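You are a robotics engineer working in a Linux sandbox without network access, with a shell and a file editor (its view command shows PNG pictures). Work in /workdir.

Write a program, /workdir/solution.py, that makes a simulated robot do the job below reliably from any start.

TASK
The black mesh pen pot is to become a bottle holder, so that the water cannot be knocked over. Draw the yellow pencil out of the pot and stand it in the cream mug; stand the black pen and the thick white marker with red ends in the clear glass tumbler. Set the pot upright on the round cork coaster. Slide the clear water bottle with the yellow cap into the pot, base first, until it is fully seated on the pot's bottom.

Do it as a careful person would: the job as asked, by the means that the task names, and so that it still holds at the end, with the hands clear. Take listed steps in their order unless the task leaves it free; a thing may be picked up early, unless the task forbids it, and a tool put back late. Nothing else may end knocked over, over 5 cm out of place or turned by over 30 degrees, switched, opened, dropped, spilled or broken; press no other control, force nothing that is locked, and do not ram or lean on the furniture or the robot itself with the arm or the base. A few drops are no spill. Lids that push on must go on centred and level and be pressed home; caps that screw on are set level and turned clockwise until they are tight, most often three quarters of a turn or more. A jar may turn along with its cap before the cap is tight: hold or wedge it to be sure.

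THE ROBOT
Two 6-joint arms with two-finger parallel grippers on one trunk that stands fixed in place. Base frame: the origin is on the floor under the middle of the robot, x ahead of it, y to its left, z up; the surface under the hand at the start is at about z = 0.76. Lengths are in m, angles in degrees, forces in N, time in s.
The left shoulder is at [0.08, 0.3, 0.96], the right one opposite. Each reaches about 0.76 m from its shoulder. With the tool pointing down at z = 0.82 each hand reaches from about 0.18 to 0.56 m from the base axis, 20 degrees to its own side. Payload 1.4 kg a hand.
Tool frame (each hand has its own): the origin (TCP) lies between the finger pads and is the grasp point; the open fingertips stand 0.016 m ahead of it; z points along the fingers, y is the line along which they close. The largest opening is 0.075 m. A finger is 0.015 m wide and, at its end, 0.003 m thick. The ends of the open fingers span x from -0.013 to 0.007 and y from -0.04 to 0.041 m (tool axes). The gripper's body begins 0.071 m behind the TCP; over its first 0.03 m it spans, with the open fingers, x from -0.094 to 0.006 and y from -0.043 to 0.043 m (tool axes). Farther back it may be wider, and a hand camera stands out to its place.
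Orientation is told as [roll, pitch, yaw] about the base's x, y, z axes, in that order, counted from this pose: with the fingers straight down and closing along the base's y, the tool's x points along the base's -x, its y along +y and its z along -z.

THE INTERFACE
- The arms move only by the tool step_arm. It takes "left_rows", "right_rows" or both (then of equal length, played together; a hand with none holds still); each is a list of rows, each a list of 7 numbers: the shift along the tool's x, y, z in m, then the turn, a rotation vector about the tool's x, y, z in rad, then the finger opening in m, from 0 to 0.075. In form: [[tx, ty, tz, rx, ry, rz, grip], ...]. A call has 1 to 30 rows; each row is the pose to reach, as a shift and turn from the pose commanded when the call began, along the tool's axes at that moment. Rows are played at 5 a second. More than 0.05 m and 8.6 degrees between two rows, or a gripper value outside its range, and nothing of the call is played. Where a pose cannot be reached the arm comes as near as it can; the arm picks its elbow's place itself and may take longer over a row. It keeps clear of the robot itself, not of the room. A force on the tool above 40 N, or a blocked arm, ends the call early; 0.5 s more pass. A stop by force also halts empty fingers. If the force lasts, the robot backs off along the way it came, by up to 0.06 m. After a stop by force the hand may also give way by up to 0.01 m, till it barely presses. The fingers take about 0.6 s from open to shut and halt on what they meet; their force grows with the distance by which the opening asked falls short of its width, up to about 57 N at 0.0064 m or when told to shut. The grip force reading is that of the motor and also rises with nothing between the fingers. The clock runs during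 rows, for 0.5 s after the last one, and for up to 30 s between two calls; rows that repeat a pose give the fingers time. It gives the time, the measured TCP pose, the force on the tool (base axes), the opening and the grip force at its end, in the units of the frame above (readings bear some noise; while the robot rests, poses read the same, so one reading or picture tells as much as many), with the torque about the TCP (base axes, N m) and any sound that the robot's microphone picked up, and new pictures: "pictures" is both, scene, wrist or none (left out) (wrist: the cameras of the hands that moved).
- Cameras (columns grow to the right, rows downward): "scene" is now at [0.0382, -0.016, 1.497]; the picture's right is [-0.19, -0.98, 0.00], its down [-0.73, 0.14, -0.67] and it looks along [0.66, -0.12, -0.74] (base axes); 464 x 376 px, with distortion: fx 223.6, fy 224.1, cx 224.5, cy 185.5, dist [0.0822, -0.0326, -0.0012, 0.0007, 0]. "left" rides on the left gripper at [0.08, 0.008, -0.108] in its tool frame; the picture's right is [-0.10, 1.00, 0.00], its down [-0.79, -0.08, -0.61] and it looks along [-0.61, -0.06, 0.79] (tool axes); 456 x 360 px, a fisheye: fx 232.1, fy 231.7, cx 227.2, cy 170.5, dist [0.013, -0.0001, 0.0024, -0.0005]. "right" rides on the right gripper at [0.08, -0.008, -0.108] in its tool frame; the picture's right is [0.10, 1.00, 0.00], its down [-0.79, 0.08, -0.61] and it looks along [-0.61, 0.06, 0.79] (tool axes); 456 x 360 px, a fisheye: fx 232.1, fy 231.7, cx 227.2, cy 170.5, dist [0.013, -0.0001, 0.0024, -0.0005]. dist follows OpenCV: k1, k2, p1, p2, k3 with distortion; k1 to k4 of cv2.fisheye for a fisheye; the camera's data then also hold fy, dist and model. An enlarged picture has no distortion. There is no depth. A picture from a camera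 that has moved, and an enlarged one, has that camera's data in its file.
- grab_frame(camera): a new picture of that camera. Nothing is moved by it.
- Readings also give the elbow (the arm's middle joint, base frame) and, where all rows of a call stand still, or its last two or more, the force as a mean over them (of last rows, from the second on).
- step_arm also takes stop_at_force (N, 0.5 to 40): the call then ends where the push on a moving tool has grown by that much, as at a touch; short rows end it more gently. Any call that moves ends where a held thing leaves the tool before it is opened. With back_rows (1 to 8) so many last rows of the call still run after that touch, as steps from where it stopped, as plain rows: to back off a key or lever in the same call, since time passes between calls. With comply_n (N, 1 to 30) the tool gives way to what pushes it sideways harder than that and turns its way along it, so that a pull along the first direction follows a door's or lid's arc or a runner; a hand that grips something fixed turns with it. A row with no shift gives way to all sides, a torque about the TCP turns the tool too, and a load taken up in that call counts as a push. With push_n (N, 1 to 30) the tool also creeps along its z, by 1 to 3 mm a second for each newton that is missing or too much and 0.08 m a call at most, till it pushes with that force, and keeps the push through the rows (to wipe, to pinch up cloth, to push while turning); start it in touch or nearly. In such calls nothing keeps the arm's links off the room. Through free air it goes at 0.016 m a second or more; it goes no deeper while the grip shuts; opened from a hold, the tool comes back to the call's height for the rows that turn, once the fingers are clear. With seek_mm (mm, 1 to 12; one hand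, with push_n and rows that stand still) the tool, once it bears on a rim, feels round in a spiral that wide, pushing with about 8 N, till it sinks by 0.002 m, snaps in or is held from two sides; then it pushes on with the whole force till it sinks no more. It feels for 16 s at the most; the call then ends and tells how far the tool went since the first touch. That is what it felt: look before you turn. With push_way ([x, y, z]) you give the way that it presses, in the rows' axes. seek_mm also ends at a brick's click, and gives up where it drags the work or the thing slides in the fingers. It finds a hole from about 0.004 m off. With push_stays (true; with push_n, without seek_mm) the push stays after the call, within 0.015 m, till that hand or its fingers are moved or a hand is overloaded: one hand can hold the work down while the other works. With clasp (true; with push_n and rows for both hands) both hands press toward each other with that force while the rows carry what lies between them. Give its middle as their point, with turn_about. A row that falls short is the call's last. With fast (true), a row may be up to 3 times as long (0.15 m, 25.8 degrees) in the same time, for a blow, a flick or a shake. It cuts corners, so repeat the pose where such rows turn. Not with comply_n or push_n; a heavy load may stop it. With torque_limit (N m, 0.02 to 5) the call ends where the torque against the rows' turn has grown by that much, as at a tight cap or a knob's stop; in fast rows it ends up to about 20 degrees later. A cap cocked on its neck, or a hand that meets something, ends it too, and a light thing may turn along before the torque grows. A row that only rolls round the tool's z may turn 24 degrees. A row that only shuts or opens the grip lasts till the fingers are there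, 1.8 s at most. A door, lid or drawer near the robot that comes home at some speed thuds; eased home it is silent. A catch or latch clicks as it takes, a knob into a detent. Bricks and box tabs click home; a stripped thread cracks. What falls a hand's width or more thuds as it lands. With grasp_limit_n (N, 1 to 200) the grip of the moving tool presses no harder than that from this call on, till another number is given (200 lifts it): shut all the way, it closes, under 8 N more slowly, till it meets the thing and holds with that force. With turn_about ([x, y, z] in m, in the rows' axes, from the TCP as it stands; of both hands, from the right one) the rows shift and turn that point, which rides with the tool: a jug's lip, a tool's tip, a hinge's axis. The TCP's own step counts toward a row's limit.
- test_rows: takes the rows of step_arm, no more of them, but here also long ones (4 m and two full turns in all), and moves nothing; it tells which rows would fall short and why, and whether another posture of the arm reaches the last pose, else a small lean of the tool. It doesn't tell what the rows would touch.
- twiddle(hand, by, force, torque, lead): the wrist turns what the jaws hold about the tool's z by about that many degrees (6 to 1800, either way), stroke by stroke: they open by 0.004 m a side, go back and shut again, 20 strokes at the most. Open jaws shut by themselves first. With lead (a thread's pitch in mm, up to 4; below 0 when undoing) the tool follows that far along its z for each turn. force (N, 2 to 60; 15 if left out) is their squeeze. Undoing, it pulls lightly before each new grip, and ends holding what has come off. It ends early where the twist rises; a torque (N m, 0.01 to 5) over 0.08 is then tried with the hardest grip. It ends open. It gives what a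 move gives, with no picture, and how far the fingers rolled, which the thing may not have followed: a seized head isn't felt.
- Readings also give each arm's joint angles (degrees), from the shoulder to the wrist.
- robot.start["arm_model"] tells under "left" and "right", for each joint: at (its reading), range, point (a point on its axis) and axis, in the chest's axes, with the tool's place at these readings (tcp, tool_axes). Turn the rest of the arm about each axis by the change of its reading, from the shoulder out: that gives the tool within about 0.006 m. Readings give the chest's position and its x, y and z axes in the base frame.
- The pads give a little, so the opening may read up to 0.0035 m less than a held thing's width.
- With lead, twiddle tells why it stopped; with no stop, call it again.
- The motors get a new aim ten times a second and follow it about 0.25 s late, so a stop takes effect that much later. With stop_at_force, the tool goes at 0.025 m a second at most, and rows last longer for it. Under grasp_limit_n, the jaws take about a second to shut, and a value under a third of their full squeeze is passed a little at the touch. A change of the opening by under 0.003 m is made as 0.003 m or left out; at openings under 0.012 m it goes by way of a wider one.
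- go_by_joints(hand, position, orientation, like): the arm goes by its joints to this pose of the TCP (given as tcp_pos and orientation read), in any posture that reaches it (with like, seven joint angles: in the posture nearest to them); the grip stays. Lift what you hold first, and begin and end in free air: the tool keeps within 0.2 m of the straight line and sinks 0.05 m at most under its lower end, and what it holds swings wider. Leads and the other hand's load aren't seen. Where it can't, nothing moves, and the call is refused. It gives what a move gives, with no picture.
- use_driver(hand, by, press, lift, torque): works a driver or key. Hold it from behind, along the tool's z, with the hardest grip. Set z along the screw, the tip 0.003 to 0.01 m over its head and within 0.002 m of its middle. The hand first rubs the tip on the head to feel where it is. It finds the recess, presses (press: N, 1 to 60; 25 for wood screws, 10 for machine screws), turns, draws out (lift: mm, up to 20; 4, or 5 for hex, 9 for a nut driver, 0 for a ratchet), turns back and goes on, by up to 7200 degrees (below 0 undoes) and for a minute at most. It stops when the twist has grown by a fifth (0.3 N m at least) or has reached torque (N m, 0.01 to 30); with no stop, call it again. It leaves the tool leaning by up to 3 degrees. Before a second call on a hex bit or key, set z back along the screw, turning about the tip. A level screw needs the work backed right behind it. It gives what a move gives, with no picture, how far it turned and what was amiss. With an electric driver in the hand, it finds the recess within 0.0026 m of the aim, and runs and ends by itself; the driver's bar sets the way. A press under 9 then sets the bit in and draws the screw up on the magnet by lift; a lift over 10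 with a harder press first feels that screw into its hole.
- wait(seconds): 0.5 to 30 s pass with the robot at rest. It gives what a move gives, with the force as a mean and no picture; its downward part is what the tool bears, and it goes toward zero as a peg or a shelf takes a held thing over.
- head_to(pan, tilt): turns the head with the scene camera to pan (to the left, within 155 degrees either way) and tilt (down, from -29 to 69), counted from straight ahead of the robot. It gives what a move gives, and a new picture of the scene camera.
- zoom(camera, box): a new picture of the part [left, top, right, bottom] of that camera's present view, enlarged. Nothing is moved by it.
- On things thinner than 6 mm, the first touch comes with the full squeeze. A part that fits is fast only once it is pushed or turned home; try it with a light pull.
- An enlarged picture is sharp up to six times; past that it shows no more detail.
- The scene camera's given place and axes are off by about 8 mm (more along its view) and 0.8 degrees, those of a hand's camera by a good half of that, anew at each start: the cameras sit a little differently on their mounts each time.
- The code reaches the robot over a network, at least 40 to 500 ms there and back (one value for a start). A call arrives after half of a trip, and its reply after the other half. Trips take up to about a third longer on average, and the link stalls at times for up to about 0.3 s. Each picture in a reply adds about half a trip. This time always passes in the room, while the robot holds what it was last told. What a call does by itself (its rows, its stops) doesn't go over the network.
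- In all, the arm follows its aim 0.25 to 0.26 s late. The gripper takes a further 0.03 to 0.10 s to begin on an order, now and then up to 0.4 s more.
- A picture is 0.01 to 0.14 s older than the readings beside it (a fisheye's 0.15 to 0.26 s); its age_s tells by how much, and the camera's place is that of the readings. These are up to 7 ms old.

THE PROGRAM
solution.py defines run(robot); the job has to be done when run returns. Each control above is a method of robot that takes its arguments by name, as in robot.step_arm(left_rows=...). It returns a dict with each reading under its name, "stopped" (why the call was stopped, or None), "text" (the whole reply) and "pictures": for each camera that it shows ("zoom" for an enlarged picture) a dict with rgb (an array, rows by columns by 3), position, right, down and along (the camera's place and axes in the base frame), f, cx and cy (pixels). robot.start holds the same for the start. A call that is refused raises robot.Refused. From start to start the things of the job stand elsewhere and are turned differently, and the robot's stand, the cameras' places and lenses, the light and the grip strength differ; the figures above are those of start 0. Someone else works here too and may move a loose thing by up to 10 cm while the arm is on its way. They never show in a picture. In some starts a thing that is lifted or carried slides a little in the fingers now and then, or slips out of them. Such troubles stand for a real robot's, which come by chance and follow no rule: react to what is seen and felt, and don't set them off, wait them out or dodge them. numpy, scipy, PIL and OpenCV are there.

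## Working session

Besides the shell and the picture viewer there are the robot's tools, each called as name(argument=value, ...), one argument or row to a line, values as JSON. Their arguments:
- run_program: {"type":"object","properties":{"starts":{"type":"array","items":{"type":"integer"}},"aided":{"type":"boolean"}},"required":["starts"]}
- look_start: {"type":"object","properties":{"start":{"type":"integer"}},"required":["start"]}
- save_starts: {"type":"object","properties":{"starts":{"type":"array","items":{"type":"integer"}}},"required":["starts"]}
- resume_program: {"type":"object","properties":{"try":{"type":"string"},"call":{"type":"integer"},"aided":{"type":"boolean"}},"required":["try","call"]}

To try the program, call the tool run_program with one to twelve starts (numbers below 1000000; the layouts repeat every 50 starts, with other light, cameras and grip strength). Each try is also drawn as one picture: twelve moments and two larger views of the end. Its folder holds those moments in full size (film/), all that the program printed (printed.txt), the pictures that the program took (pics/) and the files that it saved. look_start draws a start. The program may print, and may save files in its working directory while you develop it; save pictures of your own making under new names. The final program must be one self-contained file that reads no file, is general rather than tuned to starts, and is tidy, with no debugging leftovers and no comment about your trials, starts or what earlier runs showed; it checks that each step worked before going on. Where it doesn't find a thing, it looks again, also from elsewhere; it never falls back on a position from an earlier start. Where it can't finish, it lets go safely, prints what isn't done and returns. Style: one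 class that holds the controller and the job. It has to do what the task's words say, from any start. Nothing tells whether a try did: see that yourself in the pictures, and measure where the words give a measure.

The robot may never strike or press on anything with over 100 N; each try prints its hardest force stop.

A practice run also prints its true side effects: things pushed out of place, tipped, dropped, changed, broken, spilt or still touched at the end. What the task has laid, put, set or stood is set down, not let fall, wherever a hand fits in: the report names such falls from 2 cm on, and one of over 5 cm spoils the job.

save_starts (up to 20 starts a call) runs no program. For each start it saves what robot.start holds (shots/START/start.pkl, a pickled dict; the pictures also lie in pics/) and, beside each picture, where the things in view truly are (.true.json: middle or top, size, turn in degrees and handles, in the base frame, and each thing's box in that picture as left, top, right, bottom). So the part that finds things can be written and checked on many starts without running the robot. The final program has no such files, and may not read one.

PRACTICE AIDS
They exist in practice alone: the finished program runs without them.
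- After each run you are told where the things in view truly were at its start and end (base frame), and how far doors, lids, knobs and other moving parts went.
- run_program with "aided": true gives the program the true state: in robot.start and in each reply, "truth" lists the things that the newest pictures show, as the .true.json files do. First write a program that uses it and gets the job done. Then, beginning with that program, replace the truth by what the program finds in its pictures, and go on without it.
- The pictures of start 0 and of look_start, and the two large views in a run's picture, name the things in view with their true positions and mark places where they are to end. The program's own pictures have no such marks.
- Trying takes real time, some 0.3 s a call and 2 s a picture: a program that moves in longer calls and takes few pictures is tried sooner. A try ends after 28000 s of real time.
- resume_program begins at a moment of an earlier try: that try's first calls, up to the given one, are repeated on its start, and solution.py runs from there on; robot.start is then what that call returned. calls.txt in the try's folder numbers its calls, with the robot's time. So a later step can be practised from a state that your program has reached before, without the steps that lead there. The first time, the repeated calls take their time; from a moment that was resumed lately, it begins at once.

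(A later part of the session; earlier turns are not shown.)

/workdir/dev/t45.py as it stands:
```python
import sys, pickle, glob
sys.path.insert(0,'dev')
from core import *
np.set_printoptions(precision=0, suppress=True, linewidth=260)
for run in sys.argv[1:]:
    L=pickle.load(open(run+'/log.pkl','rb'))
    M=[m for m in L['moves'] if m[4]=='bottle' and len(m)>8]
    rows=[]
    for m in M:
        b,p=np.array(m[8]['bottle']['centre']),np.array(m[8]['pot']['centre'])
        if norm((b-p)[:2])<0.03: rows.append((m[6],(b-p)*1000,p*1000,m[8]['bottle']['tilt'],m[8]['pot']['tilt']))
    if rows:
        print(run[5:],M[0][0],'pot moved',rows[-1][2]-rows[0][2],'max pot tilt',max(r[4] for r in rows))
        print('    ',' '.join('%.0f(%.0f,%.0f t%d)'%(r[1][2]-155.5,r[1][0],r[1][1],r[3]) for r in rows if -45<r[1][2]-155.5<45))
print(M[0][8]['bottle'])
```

run_program(
  starts=[61,72,73,74,75,76,79,80,81,82,83,84],
  aided=true,
)

```text
start 61: the program ran to its end; ended at 467 s after 342 calls; force stops 0; side effects: none; picture: runs/034_start61/film.png
truly, at the start (base frame, m): pencil middle [0.445, 0.066, 0.849], turned 65.0 degrees; mug middle [0.527, 0.246, 0.807], turned 126.0 degrees; marker pen middle [0.476, 0.094, 0.831], turned -70.0 degrees; tumbler middle [0.666, 0.053, 0.806], turned 81.0 degrees; pen middle [0.474, 0.071, 0.835], turned 120.0 degrees; pen pot middle [0.459, 0.095, 0.809], turned -176.0 degrees; coaster middle [0.494, -0.139, 0.763], turned -71.0 degrees; water bottle middle [0.615, -0.163, 0.866], turned 81.0 degrees; lid middle [0.615, -0.163, 0.97], turned 81.0 degrees; backtick key middle [0.49, -0.571, 0.792], slid to -0.0 (shut 0.0, open 0.004); escape key middle [0.514, -0.566, 0.795], slid to -0.0 (shut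 0.0, open 0.004); tab key middle [0.473, -0.58, 0.79], slid to -0.0 (shut 0.0, open 0.004); control key middle [0.417, -0.589, 0.785], slid to -0.0 (shut 0.0, open 0.004); caps lock key middle [0.455, -0.586, 0.788], slid to -0.0 (shut 0.0, open 0.004); shift key middle [0.437, -0.595, 0.787], slid to -0.0 (shut 0.0, open 0.004); one key middle [0.494, -0.59, 0.792], slid to -0.0 (shut 0.0, open 0.004)
truly, at the end (base frame, m): pencil middle [0.514, 0.21, 0.851], turned 44.0 degrees; mug middle [0.527, 0.246, 0.807], turned 126.0 degrees; marker pen middle [0.642, 0.054, 0.839], turned -10.0 degrees; tumbler middle [0.666, 0.053, 0.806], turned 81.0 degrees; pen middle [0.686, 0.029, 0.842], turned 133.0 degrees; pen pot middle [0.5, -0.135, 0.815], turned -176.0 degrees; coaster middle [0.495, -0.139, 0.763], turned -72.0 degrees; water bottle middle [0.504, -0.134, 0.876], turned 87.0 degrees; lid middle [0.504, -0.134, 0.98], turned 87.0 degrees; control key middle [0.417, -0.589, 0.785], slid to -0.0 (shut 0.0, open 0.004); caps lock key middle [0.455, -0.586, 0.788], slid to -0.0 (shut 0.0, open 0.004); shift key middle [0.437, -0.595, 0.787], slid to -0.0 (shut 0.0, open 0.004); meta key middle [0.422, -0.612, 0.785], slid to -0.0 (shut 0.0, open 0.004); a key middle [0.46, -0.612, 0.788], slid to -0.0 (shut 0.0, open 0.004); z key middle [0.444, -0.625, 0.787], slid to -0.0 (shut 0.0, open 0.004); alt key middle [0.426, -0.636, 0.785], slid to -0.0 (shut 0.0, open 0.004)
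truly, parts that move: backtick key slides from 0 (shut) to 4 (open) mm: -0 at the start, -0 to -0 on the way, -0 at the end; escape key slides from 0 (shut) to 4 (open) mm: -0 at the start, -0 to -0 on the way, -0 at the end; tab key slides from 0 (shut) to 4 (open) mm: -0 at the start, -0 to -0 on the way, -0 at the end; control key slides from 0 (shut) to 4 (open) mm: -0 at the start, -0 to -0 on the way, -0 at the end; caps lock key slides from 0 (shut) to 4 (open) mm: -0 at the start, -0 to -0 on the way, -0 at the end; shift key slides from 0 (shut) to 4 (open) mm: -0 at the start, -0 to -0 on the way, -0 at the end; one key slides from 0 (shut) to 4 (open) mm: -0 at the start, -0 to -0 on the way, -0 at the end; monitor power button slides from 0 (shut) to 2 (open) mm: -0 at the start, -0 to -0 on the way, -0 at the end
The job is done.

start 72: the program ran to its end; ended at 449 s after 327 calls; force stops 0; side effects: none; picture: runs/034_start72/film.png
truly, at the start (base frame, m): pencil middle [0.45, 0.137, 0.849], turned -21.0 degrees; mug middle [0.475, 0.392, 0.807], turned 25.0 degrees; marker pen middle [0.48, 0.108, 0.831], turned -155.0 degrees; tumbler middle [0.633, 0.151, 0.806], turned -50.0 degrees; pen middle [0.457, 0.108, 0.835], turned 34.0 degrees; pen pot middle [0.48, 0.125, 0.809], turned 99.0 degrees; coaster middle [0.559, -0.011, 0.763], turned -70.0 degrees; water bottle middle [0.469, -0.151, 0.866], turned -132.0 degrees; lid middle [0.469, -0.151, 0.97], turned -132.0 degrees; backtick key middle [0.49, -0.521, 0.792], slid to -0.0 (shut 0.0, open 0.004); tab key middle [0.473, -0.53, 0.79], slid to -0.0 (shut 0.0, open 0.004); control key middle [0.417, -0.539, 0.785], slid to -0.0 (shut 0.0, open 0.004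); caps lock key middle [0.455, -0.536, 0.788], slid to -0.0 (shut 0.0, open 0.004); escape key middle [0.514, -0.516, 0.795], slid to -0.0 (shut 0.0, open 0.004); shift key middle [0.437, -0.545, 0.787], slid to -0.0 (shut 0.0, open 0.004); one key middle [0.494, -0.54, 0.792], slid to -0.0 (shut 0.0, open 0.004)
truly, at the end (base frame, m): pencil middle [0.465, 0.354, 0.85], turned 100.0 degrees; mug middle [0.475, 0.392, 0.807], turned 25.0 degrees; marker pen middle [0.616, 0.132, 0.84], turned 48.0 degrees; tumbler middle [0.633, 0.151, 0.806], turned -50.0 degrees; pen middle [0.627, 0.163, 0.828], turned -40.0 degrees; pen pot middle [0.561, -0.007, 0.815], turned 98.0 degrees; coaster middle [0.56, -0.01, 0.763], turned -71.0 degrees; water bottle middle [0.564, -0.004, 0.876], turned -142.0 degrees; control key middle [0.417, -0.539, 0.785], slid to -0.0 (shut 0.0, open 0.004); caps lock key middle [0.455, -0.536, 0.788], slid to -0.0 (shut 0.0, open 0.004); shift key middle [0.437, -0.545, 0.787], slid to -0.0 (shut 0.0, open 0.004); tab key middle [0.473, -0.53, 0.79], slid to -0.0 (shut 0.0, open 0.004); backtick key middle [0.49, -0.521, 0.792], slid to -0.0 (shut 0.0, open 0.004); meta key middle [0.422, -0.562, 0.785], slid to -0.0 (shut 0.0, open 0.004); microphone middle [0.274, -0.703, 1.199], turned to -0.0 degrees (shut -90.0, open 90.0); escape key middle [0.514, -0.516, 0.795], slid to -0.0 (shut 0.0, open 0.004)
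truly, parts that move: backtick key slides from 0 (shut) to 4 (open) mm: -0 at the start, -0 to -0 on the way, -0 at the end; tab key slides from 0 (shut) to 4 (open) mm: -0 at the start, -0 to -0 on the way, -0 at the end; control key slides from 0 (shut) to 4 (open) mm: -0 at the start, -0 to -0 on the way, -0 at the end; caps lock key slides from 0 (shut) to 4 (open) mm: -0 at the start, -0 to -0 on the way, -0 at the end; escape key slides from 0 (shut) to 4 (open) mm: -0 at the start, -0 to -0 on the way, -0 at the end; shift key slides from 0 (shut) to 4 (open) mm: -0 at the start, -0 to -0 on the way, -0 at the end; one key slides from 0 (shut) to 4 (open) mm: -0 at the start, -0 to -0 on the way, -0 at the end; function one key slides from 0 (shut) to 4 (open) mm: -0 at the start, -0 to -0 on the way, -0 at the end
The job is done.

start 73: the program ran to its end; ended at 514 s after 328 calls; force stops 0; side effects: none; picture: runs/034_start73/film.png
truly, at the start (base frame, m): pencil middle [0.506, 0.056, 0.849], turned 119.0 degrees; mug middle [0.561, 0.277, 0.807], turned 94.0 degrees; marker pen middle [0.502, 0.097, 0.831], turned -15.0 degrees; tumbler middle [0.647, 0.116, 0.806], turned -139.0 degrees; pen middle [0.519, 0.082, 0.835], turned 174.0 degrees; pen pot middle [0.491, 0.084, 0.809], turned -121.0 degrees; coaster middle [0.62, -0.095, 0.763], turned -166.0 degrees; water bottle middle [0.492, -0.141, 0.866], turned -168.0 degrees; lid middle [0.492, -0.141, 0.97], turned -168.0 degrees; backtick key middle [0.49, -0.571, 0.792], slid to -0.0 (shut 0.0, open 0.004); escape key middle [0.514, -0.566, 0.795], slid to -0.0 (shut 0.0, open 0.004); tab key middle [0.473, -0.58, 0.79], slid to -0.0 (shut 0.0, open 0.004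); control key middle [0.417, -0.589, 0.785], slid to -0.0 (shut 0.0, open 0.004); caps lock key middle [0.455, -0.586, 0.788], slid to -0.0 (shut 0.0, open 0.004); shift key middle [0.437, -0.595, 0.787], slid to -0.0 (shut 0.0, open 0.004); one key middle [0.494, -0.59, 0.792], slid to -0.0 (shut 0.0, open 0.004)
truly, at the end (base frame, m): pencil middle [0.568, 0.229, 0.851], turned 96.0 degrees; mug middle [0.561, 0.277, 0.807], turned 94.0 degrees; marker pen middle [0.633, 0.097, 0.84], turned 56.0 degrees; tumbler middle [0.647, 0.116, 0.806], turned -139.0 degrees; pen middle [0.671, 0.135, 0.842], turned -144.0 degrees; pen pot middle [0.62, -0.093, 0.815], turned -124.0 degrees; coaster middle [0.62, -0.094, 0.763], turned -167.0 degrees; water bottle middle [0.62, -0.093, 0.876], turned 172.0 degrees; lid middle [0.62, -0.093, 0.98], turned 172.0 degrees; control key middle [0.417, -0.589, 0.785], slid to -0.0 (shut 0.0, open 0.004); shift key middle [0.437, -0.595, 0.787], slid to -0.0 (shut 0.0, open 0.004); meta key middle [0.422, -0.612, 0.785], slid to -0.0 (shut 0.0, open 0.004); alt key middle [0.426, -0.636, 0.785], slid to -0.0 (shut 0.0, open 0.004)
truly, parts that move: backtick key slides from 0 (shut) to 4 (open) mm: -0 at the start, -0 to -0 on the way, -0 at the end; escape key slides from 0 (shut) to 4 (open) mm: -0 at the start, -0 to -0 on the way, -0 at the end; tab key slides from 0 (shut) to 4 (open) mm: -0 at the start, -0 to -0 on the way, -0 at the end; control key slides from 0 (shut) to 4 (open) mm: -0 at the start, -0 to -0 on the way, -0 at the end; caps lock key slides from 0 (shut) to 4 (open) mm: -0 at the start, -0 to -0 on the way, -0 at the end; shift key slides from 0 (shut) to 4 (open) mm: -0 at the start, -0 to -0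 on the way, -0 at the end; one key slides from 0 (shut) to 4 (open) mm: -0 at the start, -0 to -0 on the way, -0 at the end; monitor power button slides from 0 (shut) to 2 (open) mm: -0 at the start, -0 to -0 on the way, -0 at the end
The job is done.

start 74: the program ran to its end; ended at 521 s after 340 calls; force stops 0; side effects: none; picture: runs/034_start74/film.png
truly, at the start (base frame, m): pencil middle [0.466, 0.065, 0.849], turned 99.0 degrees; mug middle [0.502, 0.214, 0.807], turned -180.0 degrees; marker pen middle [0.475, 0.106, 0.831], turned -35.0 degrees; tumbler middle [0.638, 0.156, 0.806], turned 7.0 degrees; pen middle [0.487, 0.086, 0.835], turned 154.0 degrees; pen pot middle [0.461, 0.097, 0.809], turned -141.0 degrees; coaster middle [0.633, -0.08, 0.763], turned -79.0 degrees; water bottle middle [0.473, -0.237, 0.866], turned 51.0 degrees; lid middle [0.473, -0.237, 0.97], turned 51.0 degrees; control key middle [0.417, -0.589, 0.785], slid to -0.0 (shut 0.0, open 0.004); caps lock key middle [0.455, -0.586, 0.788], slid to -0.0 (shut 0.0, open 0.004); shift key middle [0.437, -0.595, 0.787], slid to -0.0 (shut 0.0, open 0.004); tab key middle [0.473, -0.58, 0.79], slid to -0.0 (shut 0.0, open 0.004); backtick key middle [0.49, -0.571, 0.792], slid to -0.0 (shut 0.0, open 0.004); meta key middle [0.422, -0.612, 0.785], slid to -0.0 (shut 0.0, open 0.004); escape key middle [0.514, -0.566, 0.795], slid to -0.0 (shut 0.0, open 0.004)
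truly, at the end (base frame, m): pencil middle [0.498, 0.193, 0.852], turned 45.0 degrees; mug middle [0.502, 0.214, 0.807], turned -180.0 degrees; marker pen middle [0.639, 0.132, 0.84], turned 91.0 degrees; tumbler middle [0.638, 0.156, 0.806], turned 8.0 degrees; pen middle [0.639, 0.185, 0.842], turned -77.0 degrees; pen pot middle [0.634, -0.08, 0.815], turned -170.0 degrees; coaster middle [0.634, -0.08, 0.763], turned -78.0 degrees; water bottle middle [0.635, -0.078, 0.876], turned 52.0 degrees; lid middle [0.635, -0.078, 0.98], turned 52.0 degrees; control key middle [0.417, -0.589, 0.785], slid to -0.0 (shut 0.0, open 0.004); shift key middle [0.437, -0.595, 0.787], slid to -0.0 (shut 0.0, open 0.004); escape key middle [0.514, -0.566, 0.795], slid to -0.0 (shut 0.0, open 0.004); meta key middle [0.422, -0.612, 0.785], slid to -0.0 (shut 0.0, open 0.004); z key middle [0.444, -0.625, 0.787], slid to -0.0 (shut 0.0, open 0.004); alt key middle [0.426, -0.636, 0.785], slid to -0.0 (shut 0.0, open 0.004)
truly, parts that move: control key slides from 0 (shut) to 4 (open) mm: -0 at the start, -0 to -0 on the way, -0 at the end; caps lock key slides from 0 (shut) to 4 (open) mm: -0 at the start, -0 to -0 on the way, -0 at the end; shift key slides from 0 (shut) to 4 (open) mm: -0 at the start, -0 to -0 on the way, -0 at the end; tab key slides from 0 (shut) to 4 (open) mm: -0 at the start, -0 to -0 on the way, -0 at the end; backtick key slides from 0 (shut) to 4 (open) mm: -0 at the start, -0 to -0 on the way, -0 at the end; meta key slides from 0 (shut) to 4 (open) mm: -0 at the start, -0 to -0 on the way, -0 at the end; escape key slides from 0 (shut) to 4 (open) mm: -0 at the start, -0 to -0 on the way, -0 at the end; one key slides from 0 (shut) to 4 (open)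 mm: -0 at the start, -0 to -0 on the way, -0 at the end
The job is done.

start 75: the program ran to its end; ended at 478 s after 339 calls; force stops 0; side effects: none; picture: runs/034_start75/film.png
truly, at the start (base frame, m): pencil middle [0.59, 0.082, 0.849], turned -134.0 degrees; mug middle [0.454, 0.212, 0.807], turned -12.0 degrees; marker pen middle [0.553, 0.065, 0.831], turned 91.0 degrees; tumbler middle [0.614, 0.215, 0.806], turned -37.0 degrees; pen middle [0.562, 0.086, 0.835], turned -79.0 degrees; pen pot middle [0.568, 0.059, 0.809], turned -15.0 degrees; coaster middle [0.597, -0.075, 0.763], turned -145.0 degrees; water bottle middle [0.459, -0.199, 0.866], turned 46.0 degrees; lid middle [0.459, -0.199, 0.97], turned 46.0 degrees; backtick key middle [0.49, -0.571, 0.792], slid to -0.0 (shut 0.0, open 0.004); escape key middle [0.514, -0.566, 0.795], slid to -0.0 (shut 0.0, open 0.004); tab key middle [0.473, -0.58, 0.79], slid to -0.0 (shut 0.0, open 0.004); control key middle [0.417, -0.589, 0.785], slid to -0.0 (shut 0.0, open 0.004); caps lock key middle [0.455, -0.586, 0.788], slid to -0.0 (shut 0.0, open 0.004); shift key middle [0.437, -0.595, 0.787], slid to -0.0 (shut 0.0, open 0.004); one key middle [0.494, -0.59, 0.792], slid to -0.0 (shut 0.0, open 0.004)
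truly, at the end (base frame, m): pencil middle [0.467, 0.219, 0.852], turned 173.0 degrees; mug middle [0.454, 0.212, 0.807], turned -12.0 degrees; marker pen middle [0.589, 0.212, 0.839], turned 14.0 degrees; tumbler middle [0.614, 0.215, 0.806], turned -37.0 degrees; pen middle [0.639, 0.217, 0.838], turned 175.0 degrees; pen pot middle [0.601, -0.074, 0.815], turned -25.0 degrees; coaster middle [0.598, -0.075, 0.763], turned -145.0 degrees; water bottle middle [0.604, -0.073, 0.876], turned 20.0 degrees; lid middle [0.604, -0.073, 0.98], turned 20.0 degrees; control key middle [0.417, -0.589, 0.785], slid to -0.0 (shut 0.0, open 0.004); caps lock key middle [0.455, -0.586, 0.788], slid to -0.0 (shut 0.0, open 0.004); shift key middle [0.437, -0.595, 0.787], slid to -0.0 (shut 0.0, open 0.004); meta key middle [0.422, -0.612, 0.785], slid to -0.0 (shut 0.0, open 0.004); a key middle [0.46, -0.612, 0.788], slid to -0.0 (shut 0.0, open 0.004); z key middle [0.444, -0.625, 0.787], slid to -0.0 (shut 0.0, open 0.004); alt key middle [0.426, -0.636, 0.785], slid to -0.0 (shut 0.0, open 0.004)
truly, parts that move: backtick key slides from 0 (shut) to 4 (open) mm: -0 at the start, -0 to -0 on the way, -0 at the end; escape key slides from 0 (shut) to 4 (open) mm: -0 at the start, -0 to -0 on the way, -0 at the end; tab key slides from 0 (shut) to 4 (open) mm: -0 at the start, -0 to -0 on the way, -0 at the end; control key slides from 0 (shut) to 4 (open) mm: -0 at the start, -0 to -0 on the way, -0 at the end; caps lock key slides from 0 (shut) to 4 (open) mm: -0 at the start, -0 to -0 on the way, -0 at the end; shift key slides from 0 (shut) to 4 (open) mm: -0 at the start, -0 to -0 on the way, -0 at the end; one key slides from 0 (shut) to 4 (open) mm: -0 at the start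, -0 to -0 on the way, -0 at the end; monitor power button slides from 0 (shut) to 2 (open) mm: -0 at the start, -0 to -0 on the way, -0 at the end
The job is done.

start 76: the program ran to its end; ended at 540 s after 338 calls; force stops 0; side effects: none; picture: runs/034_start76/film.png
truly, at the start (base frame, m): pencil middle [0.358, 0.129, 0.849], turned -18.0 degrees; mug middle [0.45, 0.286, 0.807], turned 173.0 degrees; marker pen middle [0.389, 0.102, 0.831], turned -152.0 degrees; tumbler middle [0.575, 0.065, 0.806], turned -155.0 degrees; pen middle [0.366, 0.101, 0.835], turned 37.0 degrees; pen pot middle [0.388, 0.119, 0.809], turned 101.0 degrees; coaster middle [0.608, -0.11, 0.763], turned 40.0 degrees; water bottle middle [0.413, -0.156, 0.866], turned 163.0 degrees; lid middle [0.413, -0.156, 0.97], turned 163.0 degrees; escape key middle [0.464, -0.566, 0.795], slid to -0.0 (shut 0.0, open 0.004); backtick key middle [0.44, -0.571, 0.792], slid to -0.0 (shut 0.0, open 0.004); tab key middle [0.423, -0.58, 0.79], slid to -0.0 (shut 0.0, open 0.004); caps lock key middle [0.405, -0.586, 0.788], slid to -0.0 (shut 0.0, open 0.004); control key middle [0.367, -0.589, 0.785], slid to -0.0 (shut 0.0, open 0.004); one key middle [0.444, -0.59, 0.792], slid to -0.0 (shut 0.0, open 0.004); shift key middle [0.387, -0.595, 0.787], slid to -0.0 (shut 0.0, open 0.004)
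truly, at the end (base frame, m): pencil middle [0.443, 0.266, 0.851], turned 31.0 degrees; mug middle [0.45, 0.286, 0.807], turned 173.0 degrees; marker pen middle [0.575, 0.039, 0.839], turned 86.0 degrees; tumbler middle [0.575, 0.065, 0.806], turned -155.0 degrees; pen middle [0.563, 0.066, 0.828], turned -5.0 degrees; pen pot middle [0.61, -0.109, 0.815], turned 110.0 degrees; coaster middle [0.609, -0.11, 0.763], turned 40.0 degrees; water bottle middle [0.611, -0.109, 0.876], turned -174.0 degrees; lid middle [0.611, -0.109, 0.98], turned -174.0 degrees; control key middle [0.367, -0.589, 0.785], slid to -0.0 (shut 0.0, open 0.004); tab key middle [0.423, -0.58, 0.79], slid to -0.0 (shut 0.0, open 0.004); caps lock key middle [0.405, -0.586, 0.788], slid to -0.0 (shut 0.0, open 0.004); shift key middle [0.387, -0.595, 0.787], slid to -0.0 (shut 0.0, open 0.004); one key middle [0.444, -0.59, 0.792], slid to -0.0 (shut 0.0, open 0.004); meta key middle [0.372, -0.612, 0.785], slid to -0.0 (shut 0.0, open 0.004); q key middle [0.428, -0.603, 0.79], slid to -0.0 (shut 0.0, open 0.004)
truly, parts that move: escape key slides from 0 (shut) to 4 (open) mm: -0 at the start, -0 to -0 on the way, -0 at the end; backtick key slides from 0 (shut) to 4 (open) mm: -0 at the start, -0 to -0 on the way, -0 at the end; tab key slides from 0 (shut) to 4 (open) mm: -0 at the start, -0 to -0 on the way, -0 at the end; caps lock key slides from 0 (shut) to 4 (open) mm: -0 at the start, -0 to -0 on the way, -0 at the end; control key slides from 0 (shut) to 4 (open) mm: -0 at the start, -0 to -0 on the way, -0 at the end; one key slides from 0 (shut) to 4 (open) mm: -0 at the start, -0 to -0 on the way, -0 at the end; shift key slides from 0 (shut) to 4 (open) mm: -0 at the start,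 -0 to -0 on the way, -0 at the end; function one key slides from 0 (shut) to 4 (open) mm: -0 at the start, -0 to -0 on the way, -0 at the end
The job is done.

start 79: the program ran to its end; ended at 631 s after 334 calls; force stops 0; side effects: none; picture: runs/034_start79/film.png
truly, at the start (base frame, m): pencil middle [0.4, 0.125, 0.849], turned -42.0 degrees; mug middle [0.566, 0.26, 0.807], turned -81.0 degrees; marker pen middle [0.417, 0.087, 0.831], turned -177.0 degrees; tumbler middle [0.575, 0.103, 0.806], turned -47.0 degrees; pen middle [0.396, 0.096, 0.835], turned 13.0 degrees; pen pot middle [0.423, 0.103, 0.809], turned 77.0 degrees; coaster middle [0.472, -0.11, 0.763], turned 56.0 degrees; water bottle middle [0.5, -0.235, 0.866], turned 94.0 degrees; lid middle [0.5, -0.235, 0.97], turned 94.0 degrees; control key middle [0.367, -0.589, 0.785], slid to -0.0 (shut 0.0, open 0.004); backtick key middle [0.44, -0.571, 0.792], slid to -0.0 (shut 0.0, open 0.004); caps lock key middle [0.405, -0.586, 0.788], slid to -0.0 (shut 0.0, open 0.004); tab key middle [0.423, -0.58, 0.79], slid to -0.0 (shut 0.0, open 0.004); shift key middle [0.387, -0.595, 0.787], slid to -0.0 (shut 0.0, open 0.004); escape key middle [0.464, -0.566, 0.795], slid to -0.0 (shut 0.0, open 0.004); one key middle [0.444, -0.59, 0.792], slid to -0.0 (shut 0.0, open 0.004)
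truly, at the end (base frame, m): pencil middle [0.537, 0.262, 0.851], turned 23.0 degrees; mug middle [0.566, 0.26, 0.807], turned -81.0 degrees; marker pen middle [0.601, 0.1, 0.84], turned 176.0 degrees; tumbler middle [0.575, 0.103, 0.806], turned -47.0 degrees; pen middle [0.546, 0.101, 0.84], turned 12.0 degrees; pen pot middle [0.471, -0.108, 0.815], turned 75.0 degrees; coaster middle [0.473, -0.11, 0.763], turned 56.0 degrees; water bottle middle [0.472, -0.108, 0.876], turned 91.0 degrees; lid middle [0.472, -0.108, 0.98], turned 91.0 degrees; control key middle [0.367, -0.589, 0.785], slid to -0.0 (shut 0.0, open 0.004); tab key middle [0.423, -0.58, 0.79], slid to -0.0 (shut 0.0, open 0.004); caps lock key middle [0.405, -0.586, 0.788], slid to -0.0 (shut 0.0, open 0.004); shift key middle [0.387, -0.595, 0.787], slid to -0.0 (shut 0.0, open 0.004); meta key middle [0.372, -0.612, 0.785], slid to -0.0 (shut 0.0, open 0.004); q key middle [0.428, -0.603, 0.79], slid to -0.0 (shut 0.0, open 0.004); a key middle [0.41, -0.612, 0.788], slid to -0.0 (shut 0.0, open 0.004)
truly, parts that move: control key slides from 0 (shut) to 4 (open) mm: -0 at the start, -0 to -0 on the way, -0 at the end; backtick key slides from 0 (shut) to 4 (open) mm: -0 at the start, -0 to -0 on the way, -0 at the end; caps lock key slides from 0 (shut) to 4 (open) mm: -0 at the start, -0 to -0 on the way, -0 at the end; tab key slides from 0 (shut) to 4 (open) mm: -0 at the start, -0 to -0 on the way, -0 at the end; shift key slides from 0 (shut) to 4 (open) mm: -0 at the start, -0 to -0 on the way, -0 at the end; escape key slides from 0 (shut) to 4 (open) mm: -0 at the start, -0 to -0 on the way, -0 at the end; one key slides from 0 (shut) to 4 (open) mm: -0 at the start, -0 to -0 on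 the way, -0 at the end; meta key slides from 0 (shut) to 4 (open) mm: -0 at the start, -0 to -0 on the way, -0 at the end
The job is done.

start 80: the program ran to its end; ended at 607 s after 327 calls; force stops 0; side effects: none; picture: runs/034_start80/film.png
truly, at the start (base frame, m): pencil middle [0.451, 0.036, 0.849], turned 101.0 degrees; mug middle [0.554, 0.225, 0.807], turned 15.0 degrees; marker pen middle [0.459, 0.076, 0.831], turned -33.0 degrees; tumbler middle [0.6, 0.047, 0.806], turned 32.0 degrees; pen middle [0.471, 0.057, 0.835], turned 156.0 degrees; pen pot middle [0.445, 0.067, 0.809], turned -140.0 degrees; coaster middle [0.588, -0.226, 0.763], turned 82.0 degrees; water bottle middle [0.481, -0.337, 0.866], turned -172.0 degrees; lid middle [0.481, -0.337, 0.97], turned -172.0 degrees; control key middle [0.417, -0.639, 0.785], slid to -0.0 (shut 0.0, open 0.004); caps lock key middle [0.455, -0.636, 0.788], slid to -0.0 (shut 0.0, open 0.004); shift key middle [0.437, -0.645, 0.787], slid to -0.0 (shut 0.0, open 0.004); tab key middle [0.473, -0.63, 0.79], slid to -0.0 (shut 0.0, open 0.004); backtick key middle [0.49, -0.621, 0.792], slid to -0.0 (shut 0.0, open 0.004); escape key middle [0.514, -0.616, 0.795], slid to -0.0 (shut 0.0, open 0.004); meta key middle [0.422, -0.662, 0.785], slid to -0.0 (shut 0.0, open 0.004)
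truly, at the end (base frame, m): pencil middle [0.539, 0.189, 0.851], turned 90.0 degrees; mug middle [0.554, 0.225, 0.807], turned 15.0 degrees; marker pen middle [0.584, 0.029, 0.84], turned 50.0 degrees; tumbler middle [0.6, 0.047, 0.806], turned 32.0 degrees; pen middle [0.626, 0.062, 0.841], turned -163.0 degrees; pen pot middle [0.591, -0.224, 0.815], turned -158.0 degrees; coaster middle [0.589, -0.226, 0.763], turned 83.0 degrees; water bottle middle [0.593, -0.224, 0.876], turned -171.0 degrees; lid middle [0.593, -0.224, 0.98], turned -171.0 degrees; control key middle [0.417, -0.639, 0.785], slid to -0.0 (shut 0.0, open 0.004)
truly, parts that move: control key slides from 0 (shut) to 4 (open) mm: -0 at the start, -0 to -0 on the way, -0 at the end; caps lock key slides from 0 (shut) to 4 (open) mm: -0 at the start, -0 to -0 on the way, -0 at the end; shift key slides from 0 (shut) to 4 (open) mm: -0 at the start, -0 to -0 on the way, -0 at the end; tab key slides from 0 (shut) to 4 (open) mm: -0 at the start, -0 to -0 on the way, -0 at the end; backtick key slides from 0 (shut) to 4 (open) mm: -0 at the start, -0 to -0 on the way, -0 at the end; escape key slides from 0 (shut) to 4 (open) mm: -0 at the start, -0 to -0 on the way, -0 at the end; meta key slides from 0 (shut) to 4 (open) mm: -0 at the start, -0 to -0 on the way, -0 at the end; one key slides from 0 (shut) to 4 (open) mm: -0 at the start, -0 to -0 on the way, -0 at the end
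The job is done.

start 81: the program ran to its end; ended at 463 s after 351 calls; force stops 0; side effects: none; picture: runs/034_start81/film.png
truly, at the start (base frame, m): pencil middle [0.528, 0.005, 0.849], turned 172.0 degrees; mug middle [0.596, 0.195, 0.807], turned -37.0 degrees; marker pen middle [0.492, 0.025, 0.831], turned 38.0 degrees; tumbler middle [0.643, 0.02, 0.806], turned 90.0 degrees; pen middle [0.514, 0.031, 0.835], turned -133.0 degrees; pen pot middle [0.496, 0.009, 0.809], turned -68.0 degrees; coaster middle [0.669, -0.181, 0.763], turned 155.0 degrees; water bottle middle [0.493, -0.252, 0.866], turned -70.0 degrees; lid middle [0.493, -0.252, 0.97], turned -70.0 degrees; control key middle [0.467, -0.639, 0.785], slid to -0.0 (shut 0.0, open 0.004); shift key middle [0.487, -0.645, 0.787], slid to -0.0 (shut 0.0, open 0.004); caps lock key middle [0.505, -0.636, 0.788], slid to -0.0 (shut 0.0, open 0.004); tab key middle [0.523, -0.63, 0.79], slid to -0.0 (shut 0.0, open 0.004); backtick key middle [0.54, -0.621, 0.792], slid to -0.0 (shut 0.0, open 0.004); meta key middle [0.472, -0.662, 0.785], slid to -0.0 (shut 0.0, open 0.004); escape key middle [0.564, -0.616, 0.795], slid to -0.0 (shut 0.0, open 0.004)
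truly, at the end (base frame, m): pencil middle [0.589, 0.176, 0.851], turned 92.0 degrees; mug middle [0.596, 0.195, 0.807], turned -37.0 degrees; marker pen middle [0.622, 0.004, 0.839], turned 31.0 degrees; tumbler middle [0.643, 0.02, 0.806], turned 90.0 degrees; pen middle [0.669, 0.036, 0.842], turned -161.0 degrees; pen pot middle [0.671, -0.18, 0.815], turned -124.0 degrees; coaster middle [0.67, -0.181, 0.763], turned 155.0 degrees; water bottle middle [0.675, -0.182, 0.876], turned -69.0 degrees; lid middle [0.675, -0.182, 0.98], turned -69.0 degrees
truly, parts that move: control key slides from 0 (shut) to 4 (open) mm: -0 at the start, -0 to -0 on the way, -0 at the end; shift key slides from 0 (shut) to 4 (open) mm: -0 at the start, -0 to -0 on the way, -0 at the end; caps lock key slides from 0 (shut) to 4 (open) mm: -0 at the start, -0 to -0 on the way, -0 at the end; tab key slides from 0 (shut) to 4 (open) mm: -0 at the start, -0 to -0 on the way, -0 at the end; backtick key slides from 0 (shut) to 4 (open) mm: -0 at the start, -0 to -0 on the way, -0 at the end; meta key slides from 0 (shut) to 4 (open) mm: -0 at the start, -0 to -0 on the way, -0 at the end; escape key slides from 0 (shut) to 4 (open) mm: -0 at the start, -0 to -0 on the way, -0 at the end; one key slides from 0 (shut) to 4 (open) mm: -0 at the start, -0 to -0 on the way, -0 at the end
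The job is done.

start 82: the program ran to its end; ended at 526 s after 330 calls; force stops 0; side effects: none; picture: runs/034_start82/film.png
truly, at the start (base frame, m): pencil middle [0.52, -0.018, 0.849], turned -88.0 degrees; mug middle [0.554, 0.335, 0.807], turned -86.0 degrees; marker pen middle [0.506, -0.057, 0.831], turned 138.0 degrees; tumbler middle [0.701, 0.109, 0.806], turned 103.0 degrees; pen middle [0.497, -0.036, 0.835], turned -33.0 degrees; pen pot middle [0.521, -0.05, 0.809], turned 31.0 degrees; coaster middle [0.675, -0.06, 0.763], turned -13.0 degrees; water bottle middle [0.637, -0.18, 0.866], turned 113.0 degrees; lid middle [0.637, -0.18, 0.97], turned 113.0 degrees; control key middle [0.467, -0.589, 0.785], slid to -0.0 (shut 0.0, open 0.004); backtick key middle [0.54, -0.571, 0.792], slid to -0.0 (shut 0.0, open 0.004); caps lock key middle [0.505, -0.586, 0.788], slid to -0.0 (shut 0.0, open 0.004); tab key middle [0.523, -0.58, 0.79], slid to -0.0 (shut 0.0, open 0.004); shift key middle [0.487, -0.595, 0.787], slid to -0.0 (shut 0.0, open 0.004); escape key middle [0.564, -0.566, 0.795], slid to -0.0 (shut 0.0, open 0.004); meta key middle [0.472, -0.612, 0.785], slid to -0.0 (shut 0.0, open 0.004)
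truly, at the end (base frame, m): pencil middle [0.558, 0.323, 0.851], turned 97.0 degrees; mug middle [0.554, 0.335, 0.807], turned -86.0 degrees; marker pen middle [0.718, 0.127, 0.84], turned -121.0 degrees; tumbler middle [0.701, 0.109, 0.806], turned 103.0 degrees; pen middle [0.671, 0.109, 0.84], turned 4.0 degrees; pen pot middle [0.679, -0.059, 0.815], turned 48.0 degrees; coaster middle [0.676, -0.06, 0.763], turned -12.0 degrees; water bottle middle [0.682, -0.057, 0.876], turned 138.0 degrees
truly, parts that move: control key slides from 0 (shut) to 4 (open) mm: -0 at the start, -0 to -0 on the way, -0 at the end; backtick key slides from 0 (shut) to 4 (open) mm: -0 at the start, -0 to -0 on the way, -0 at the end; caps lock key slides from 0 (shut) to 4 (open) mm: -0 at the start, -0 to -0 on the way, -0 at the end; tab key slides from 0 (shut) to 4 (open) mm: -0 at the start, -0 to -0 on the way, -0 at the end; shift key slides from 0 (shut) to 4 (open) mm: -0 at the start, -0 to -0 on the way, -0 at the end; escape key slides from 0 (shut) to 4 (open) mm: -0 at the start, -0 to -0 on the way, -0 at the end; meta key slides from 0 (shut) to 4 (open) mm: -0 at the start, -0 to -0 on the way, -0 at the end; one key slides from 0 (shut) to 4 (open) mm: -0 at the start, -0 to -0 on the way, -0 at the end
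The job is done.

start 83: the program ran to its end; ended at 556 s after 331 calls; force stops 0; side effects: none; picture: runs/034_start83/film.png
truly, at the start (base frame, m): pencil middle [0.459, -0.044, 0.849], turned 126.0 degrees; mug middle [0.462, 0.314, 0.807], turned -126.0 degrees; marker pen middle [0.45, -0.004, 0.831], turned -9.0 degrees; tumbler middle [0.478, 0.125, 0.806], turned -125.0 degrees; pen middle [0.469, -0.016, 0.835], turned -179.0 degrees; pen pot middle [0.441, -0.018, 0.809], turned -115.0 degrees; coaster middle [0.633, -0.042, 0.763], turned -144.0 degrees; water bottle middle [0.494, -0.141, 0.866], turned -110.0 degrees; lid middle [0.494, -0.141, 0.97], turned -110.0 degrees; backtick key middle [0.49, -0.571, 0.792], slid to -0.0 (shut 0.0, open 0.004); escape key middle [0.514, -0.566, 0.795], slid to -0.0 (shut 0.0, open 0.004); tab key middle [0.473, -0.58, 0.79], slid to -0.0 (shut 0.0, open 0.004); control key middle [0.417, -0.589, 0.785], slid to -0.0 (shut 0.0, open 0.004); caps lock key middle [0.455, -0.586, 0.788], slid to -0.0 (shut 0.0, open 0.004); shift key middle [0.437, -0.595, 0.787], slid to -0.0 (shut 0.0, open 0.004); one key middle [0.494, -0.59, 0.792], slid to -0.0 (shut 0.0, open 0.004)
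truly, at the end (base frame, m): pencil middle [0.513, 0.225, 0.851], turned 98.0 degrees; mug middle [0.496, 0.24, 0.807], turned -123.0 degrees; marker pen middle [0.48, 0.101, 0.84], turned 85.0 degrees; tumbler middle [0.478, 0.125, 0.806], turned -125.0 degrees; pen middle [0.483, 0.154, 0.842], turned -98.0 degrees; pen pot middle [0.634, -0.041, 0.815], turned -136.0 degrees; coaster middle [0.634, -0.042, 0.763], turned -144.0 degrees; water bottle middle [0.637, -0.04, 0.876], turned -108.0 degrees; control key middle [0.417, -0.589, 0.785], slid to -0.0 (shut 0.0, open 0.004); shift key middle [0.437, -0.595, 0.787], slid to -0.0 (shut 0.0, open 0.004); escape key middle [0.514, -0.566, 0.795], slid to -0.0 (shut 0.0, open 0.004); meta key middle [0.422, -0.612, 0.785], slid to -0.0 (shut 0.0, open 0.004); lid middle [0.637, -0.04, 0.98], turned -108.0 degrees; z key middle [0.444, -0.625, 0.787], slid to -0.0 (shut 0.0, open 0.004)
truly, parts that move: backtick key slides from 0 (shut) to 4 (open) mm: -0 at the start, -0 to -0 on the way, -0 at the end; escape key slides from 0 (shut) to 4 (open) mm: -0 at the start, -0 to -0 on the way, -0 at the end; tab key slides from 0 (shut) to 4 (open) mm: -0 at the start, -0 to -0 on the way, -0 at the end; control key slides from 0 (shut) to 4 (open) mm: -0 at the start, -0 to -0 on the way, -0 at the end; caps lock key slides from 0 (shut) to 4 (open) mm: -0 at the start, -0 to -0 on the way, -0 at the end; shift key slides from 0 (shut) to 4 (open) mm: -0 at the start, -0 to -0 on the way, -0 at the end; one key slides from 0 (shut) to 4 (open) mm: -0 at the start, -0 to -0 on the way, -0 at the end; monitor power button slides from 0 (shut) to 2 (open) mm: -0 at the start, -0 to -0 on the way, -0 at the end
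The job is done.

start 84: the program ran to its end; ended at 645 s after 335 calls; force stops 0; side effects: none; picture: runs/034_start84/film.png
truly, at the start (base frame, m): pencil middle [0.406, 0.103, 0.849], turned -128.0 degrees; mug middle [0.42, 0.254, 0.807], turned -105.0 degrees; marker pen middle [0.37, 0.083, 0.831], turned 97.0 degrees; tumbler middle [0.581, 0.233, 0.806], turned 67.0 degrees; pen middle [0.377, 0.105, 0.835], turned -73.0 degrees; pen pot middle [0.386, 0.078, 0.809], turned -9.0 degrees; coaster middle [0.568, 0.033, 0.763], turned 7.0 degrees; water bottle middle [0.462, -0.11, 0.866], turned 149.0 degrees; lid middle [0.462, -0.11, 0.97], turned 149.0 degrees; backtick key middle [0.44, -0.521, 0.792], slid to -0.0 (shut 0.0, open 0.004); escape key middle [0.464, -0.516, 0.795], slid to -0.0 (shut 0.0, open 0.004); tab key middle [0.423, -0.53, 0.79], slid to -0.0 (shut 0.0, open 0.004); caps lock key middle [0.405, -0.536, 0.788], slid to -0.0 (shut 0.0, open 0.004); control key middle [0.367, -0.539, 0.785], slid to -0.0 (shut 0.0, open 0.004); one key middle [0.444, -0.54, 0.792], slid to -0.0 (shut 0.0, open 0.004); shift key middle [0.387, -0.545, 0.787], slid to -0.0 (shut 0.0, open 0.004)
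truly, at the end (base frame, m): pencil middle [0.423, 0.24, 0.851], turned 86.0 degrees; mug middle [0.42, 0.254, 0.807], turned -104.0 degrees; marker pen middle [0.561, 0.215, 0.839], turned 41.0 degrees; tumbler middle [0.581, 0.233, 0.806], turned 67.0 degrees; pen middle [0.604, 0.252, 0.842], turned -138.0 degrees; pen pot middle [0.57, 0.034, 0.815], turned -8.0 degrees; coaster middle [0.569, 0.034, 0.763], turned 6.0 degrees; water bottle middle [0.571, 0.038, 0.876], turned -178.0 degrees; tab key middle [0.423, -0.53, 0.79], slid to -0.0 (shut 0.0, open 0.004); control key middle [0.367, -0.539, 0.785], slid to -0.0 (shut 0.0, open 0.004); caps lock key middle [0.405, -0.536, 0.788], slid to -0.0 (shut 0.0, open 0.004); escape key middle [0.464, -0.516, 0.795], slid to -0.0 (shut 0.0, open 0.004); shift key middle [0.387, -0.545, 0.787], slid to -0.0 (shut 0.0, open 0.004); lid middle [0.571, 0.038, 0.98], turned -178.0 degrees; meta key middle [0.372, -0.562, 0.785], slid to -0.0 (shut 0.0, open 0.004); z key middle [0.394, -0.575, 0.787], slid to -0.0 (shut 0.0, open 0.004)
truly, parts that move: backtick key slides from 0 (shut) to 4 (open) mm: -0 at the start, -0 to -0 on the way, -0 at the end; escape key slides from 0 (shut) to 4 (open) mm: -0 at the start, -0 to -0 on the way, -0 at the end; tab key slides from 0 (shut) to 4 (open) mm: -0 at the start, -0 to -0 on the way, -0 at the end; caps lock key slides from 0 (shut) to 4 (open) mm: -0 at the start, -0 to -0 on the way, -0 at the end; control key slides from 0 (shut) to 4 (open) mm: -0 at the start, -0 to -0 on the way, -0 at the end; one key slides from 0 (shut) to 4 (open) mm: -0 at the start, -0 to -0 on the way, -0 at the end; shift key slides from 0 (shut) to 4 (open) mm: -0 at the start,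 -0 to -0 on the way, -0 at the end; function one key slides from 0 (shut) to 4 (open) mm: -0 at the start, -0 to -0 on the way, -0 at the end
The job is done.
```

```bash
cd /workdir; grep -H -E 'TRUE|TEXT|STALL|RISEN|PRINT Set' runs/034*/dev.txt | cut -c1-170; python3 dev/t45.py runs/034* | grep moved; grep -H -B3 'slipped' runs/*/dev.txt | cut -c1-330 | head -40
```

```text
runs/034_start83/dev.txt:   TRUE move mug [ 34. -74.   0.] tilt 0 call 1
034_start61 right pot moved [1. 0. 0.] max pot tilt 0
034_start72 right pot moved [1. 1. 0.] max pot tilt 0
034_start73 right pot moved [0. 0. 0.] max pot tilt 0
034_start74 right pot moved [0. 0. 0.] max pot tilt 0
034_start75 right pot moved [1. 0. 0.] max pot tilt 0
034_start76 right pot moved [1. 0. 0.] max pot tilt 0
034_start79 right pot moved [1. 0. 0.] max pot tilt 0
034_start80 right pot moved [1. 0. 0.] max pot tilt 0
034_start81 right pot moved [1. 0. 0.] max pot tilt 0
034_start82 right pot moved [1. 0. 0.] max pot tilt 0
034_start83 right pot moved [1. 0. 0.] max pot tilt 0
034_start84 right pot moved [1. 1. 0.] max pot tilt 0
runs/014_start0/dev.txt-[234 452/856s]   settle [-0.1 -0.2 -2.4  0.1  0.3 -0.1] lead [ 0.  -0.2 -0.6 -0.1  0.   0. ]
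runs/014_start0/dev.txt-[235 454/861s]  fingers right 0.0 gap 0.0591
runs/014_start0/dev.txt-   TEXT 236 t: 457.5 right joints allow a turn about the tool's z of: [120.0, -110.0] stopped in row 10 (right hand): the held thing left the tool; the commanded pose is now the measured one
runs/014_start0/dev.txt:PRINT Setback: the bottle slipped out of the fingers.
--
runs/014_start5/dev.txt-[193 274/586s]   settle [ 0.8 -0.1  0.6 -0.  -0.3  0.1] lead [-0.4 -0.5 -1.8  0.   0.3  0.1]
runs/014_start5/dev.txt-[195 278/591s]   settle [-0.6 -0.5 -0.9  0.1  0.3  0. ] lead [ 1.   0.2 -1.3  0.2  0.1 -0.1]
runs/014_start5/dev.txt-[196 280/594s]  fingers right 0.0 gap 0.0059
runs/014_start5/dev.txt:PRINT Setback: the pot slipped out of the fingers.
--
runs/020_start16/dev.txt-[194 305/694s] LIFTED gap 0.0061
runs/020_start16/dev.txt-[195 307/698s]  plan place ('right', 'coaster') [ 657.3 -159.3  854.8] az 32 dip 44
runs/020_start16/dev.txt-   TEXT 196 t: 311.9 right joints allow a turn about the tool's z of: [140.0, -100.0] stopped in row 15 (right hand): the held thing left the tool; the commanded pose is now the measured one
runs/020_start16/dev.txt:PRINT Setback: the pot slipped out of the fingers.
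--
runs/022_start22/dev.txt-[164 258/594s]  fingers left 0.0 gap 0.016
runs/022_start22/dev.txt-[166 261/607s]   learn left True [-0.9 -1.9 -0.7  0.   0.1 -0.3]
runs/022_start22/dev.txt-   TEXT 171 t: 266.0 left joints allow a turn about the tool's z of: [120.0, -120.0] stopped in row 9 (left hand): the held thing left the tool; the commanded pose is now the measured one
runs/022_start22/dev.txt:PRINT Setback: the marker slipped out of the fingers.
```

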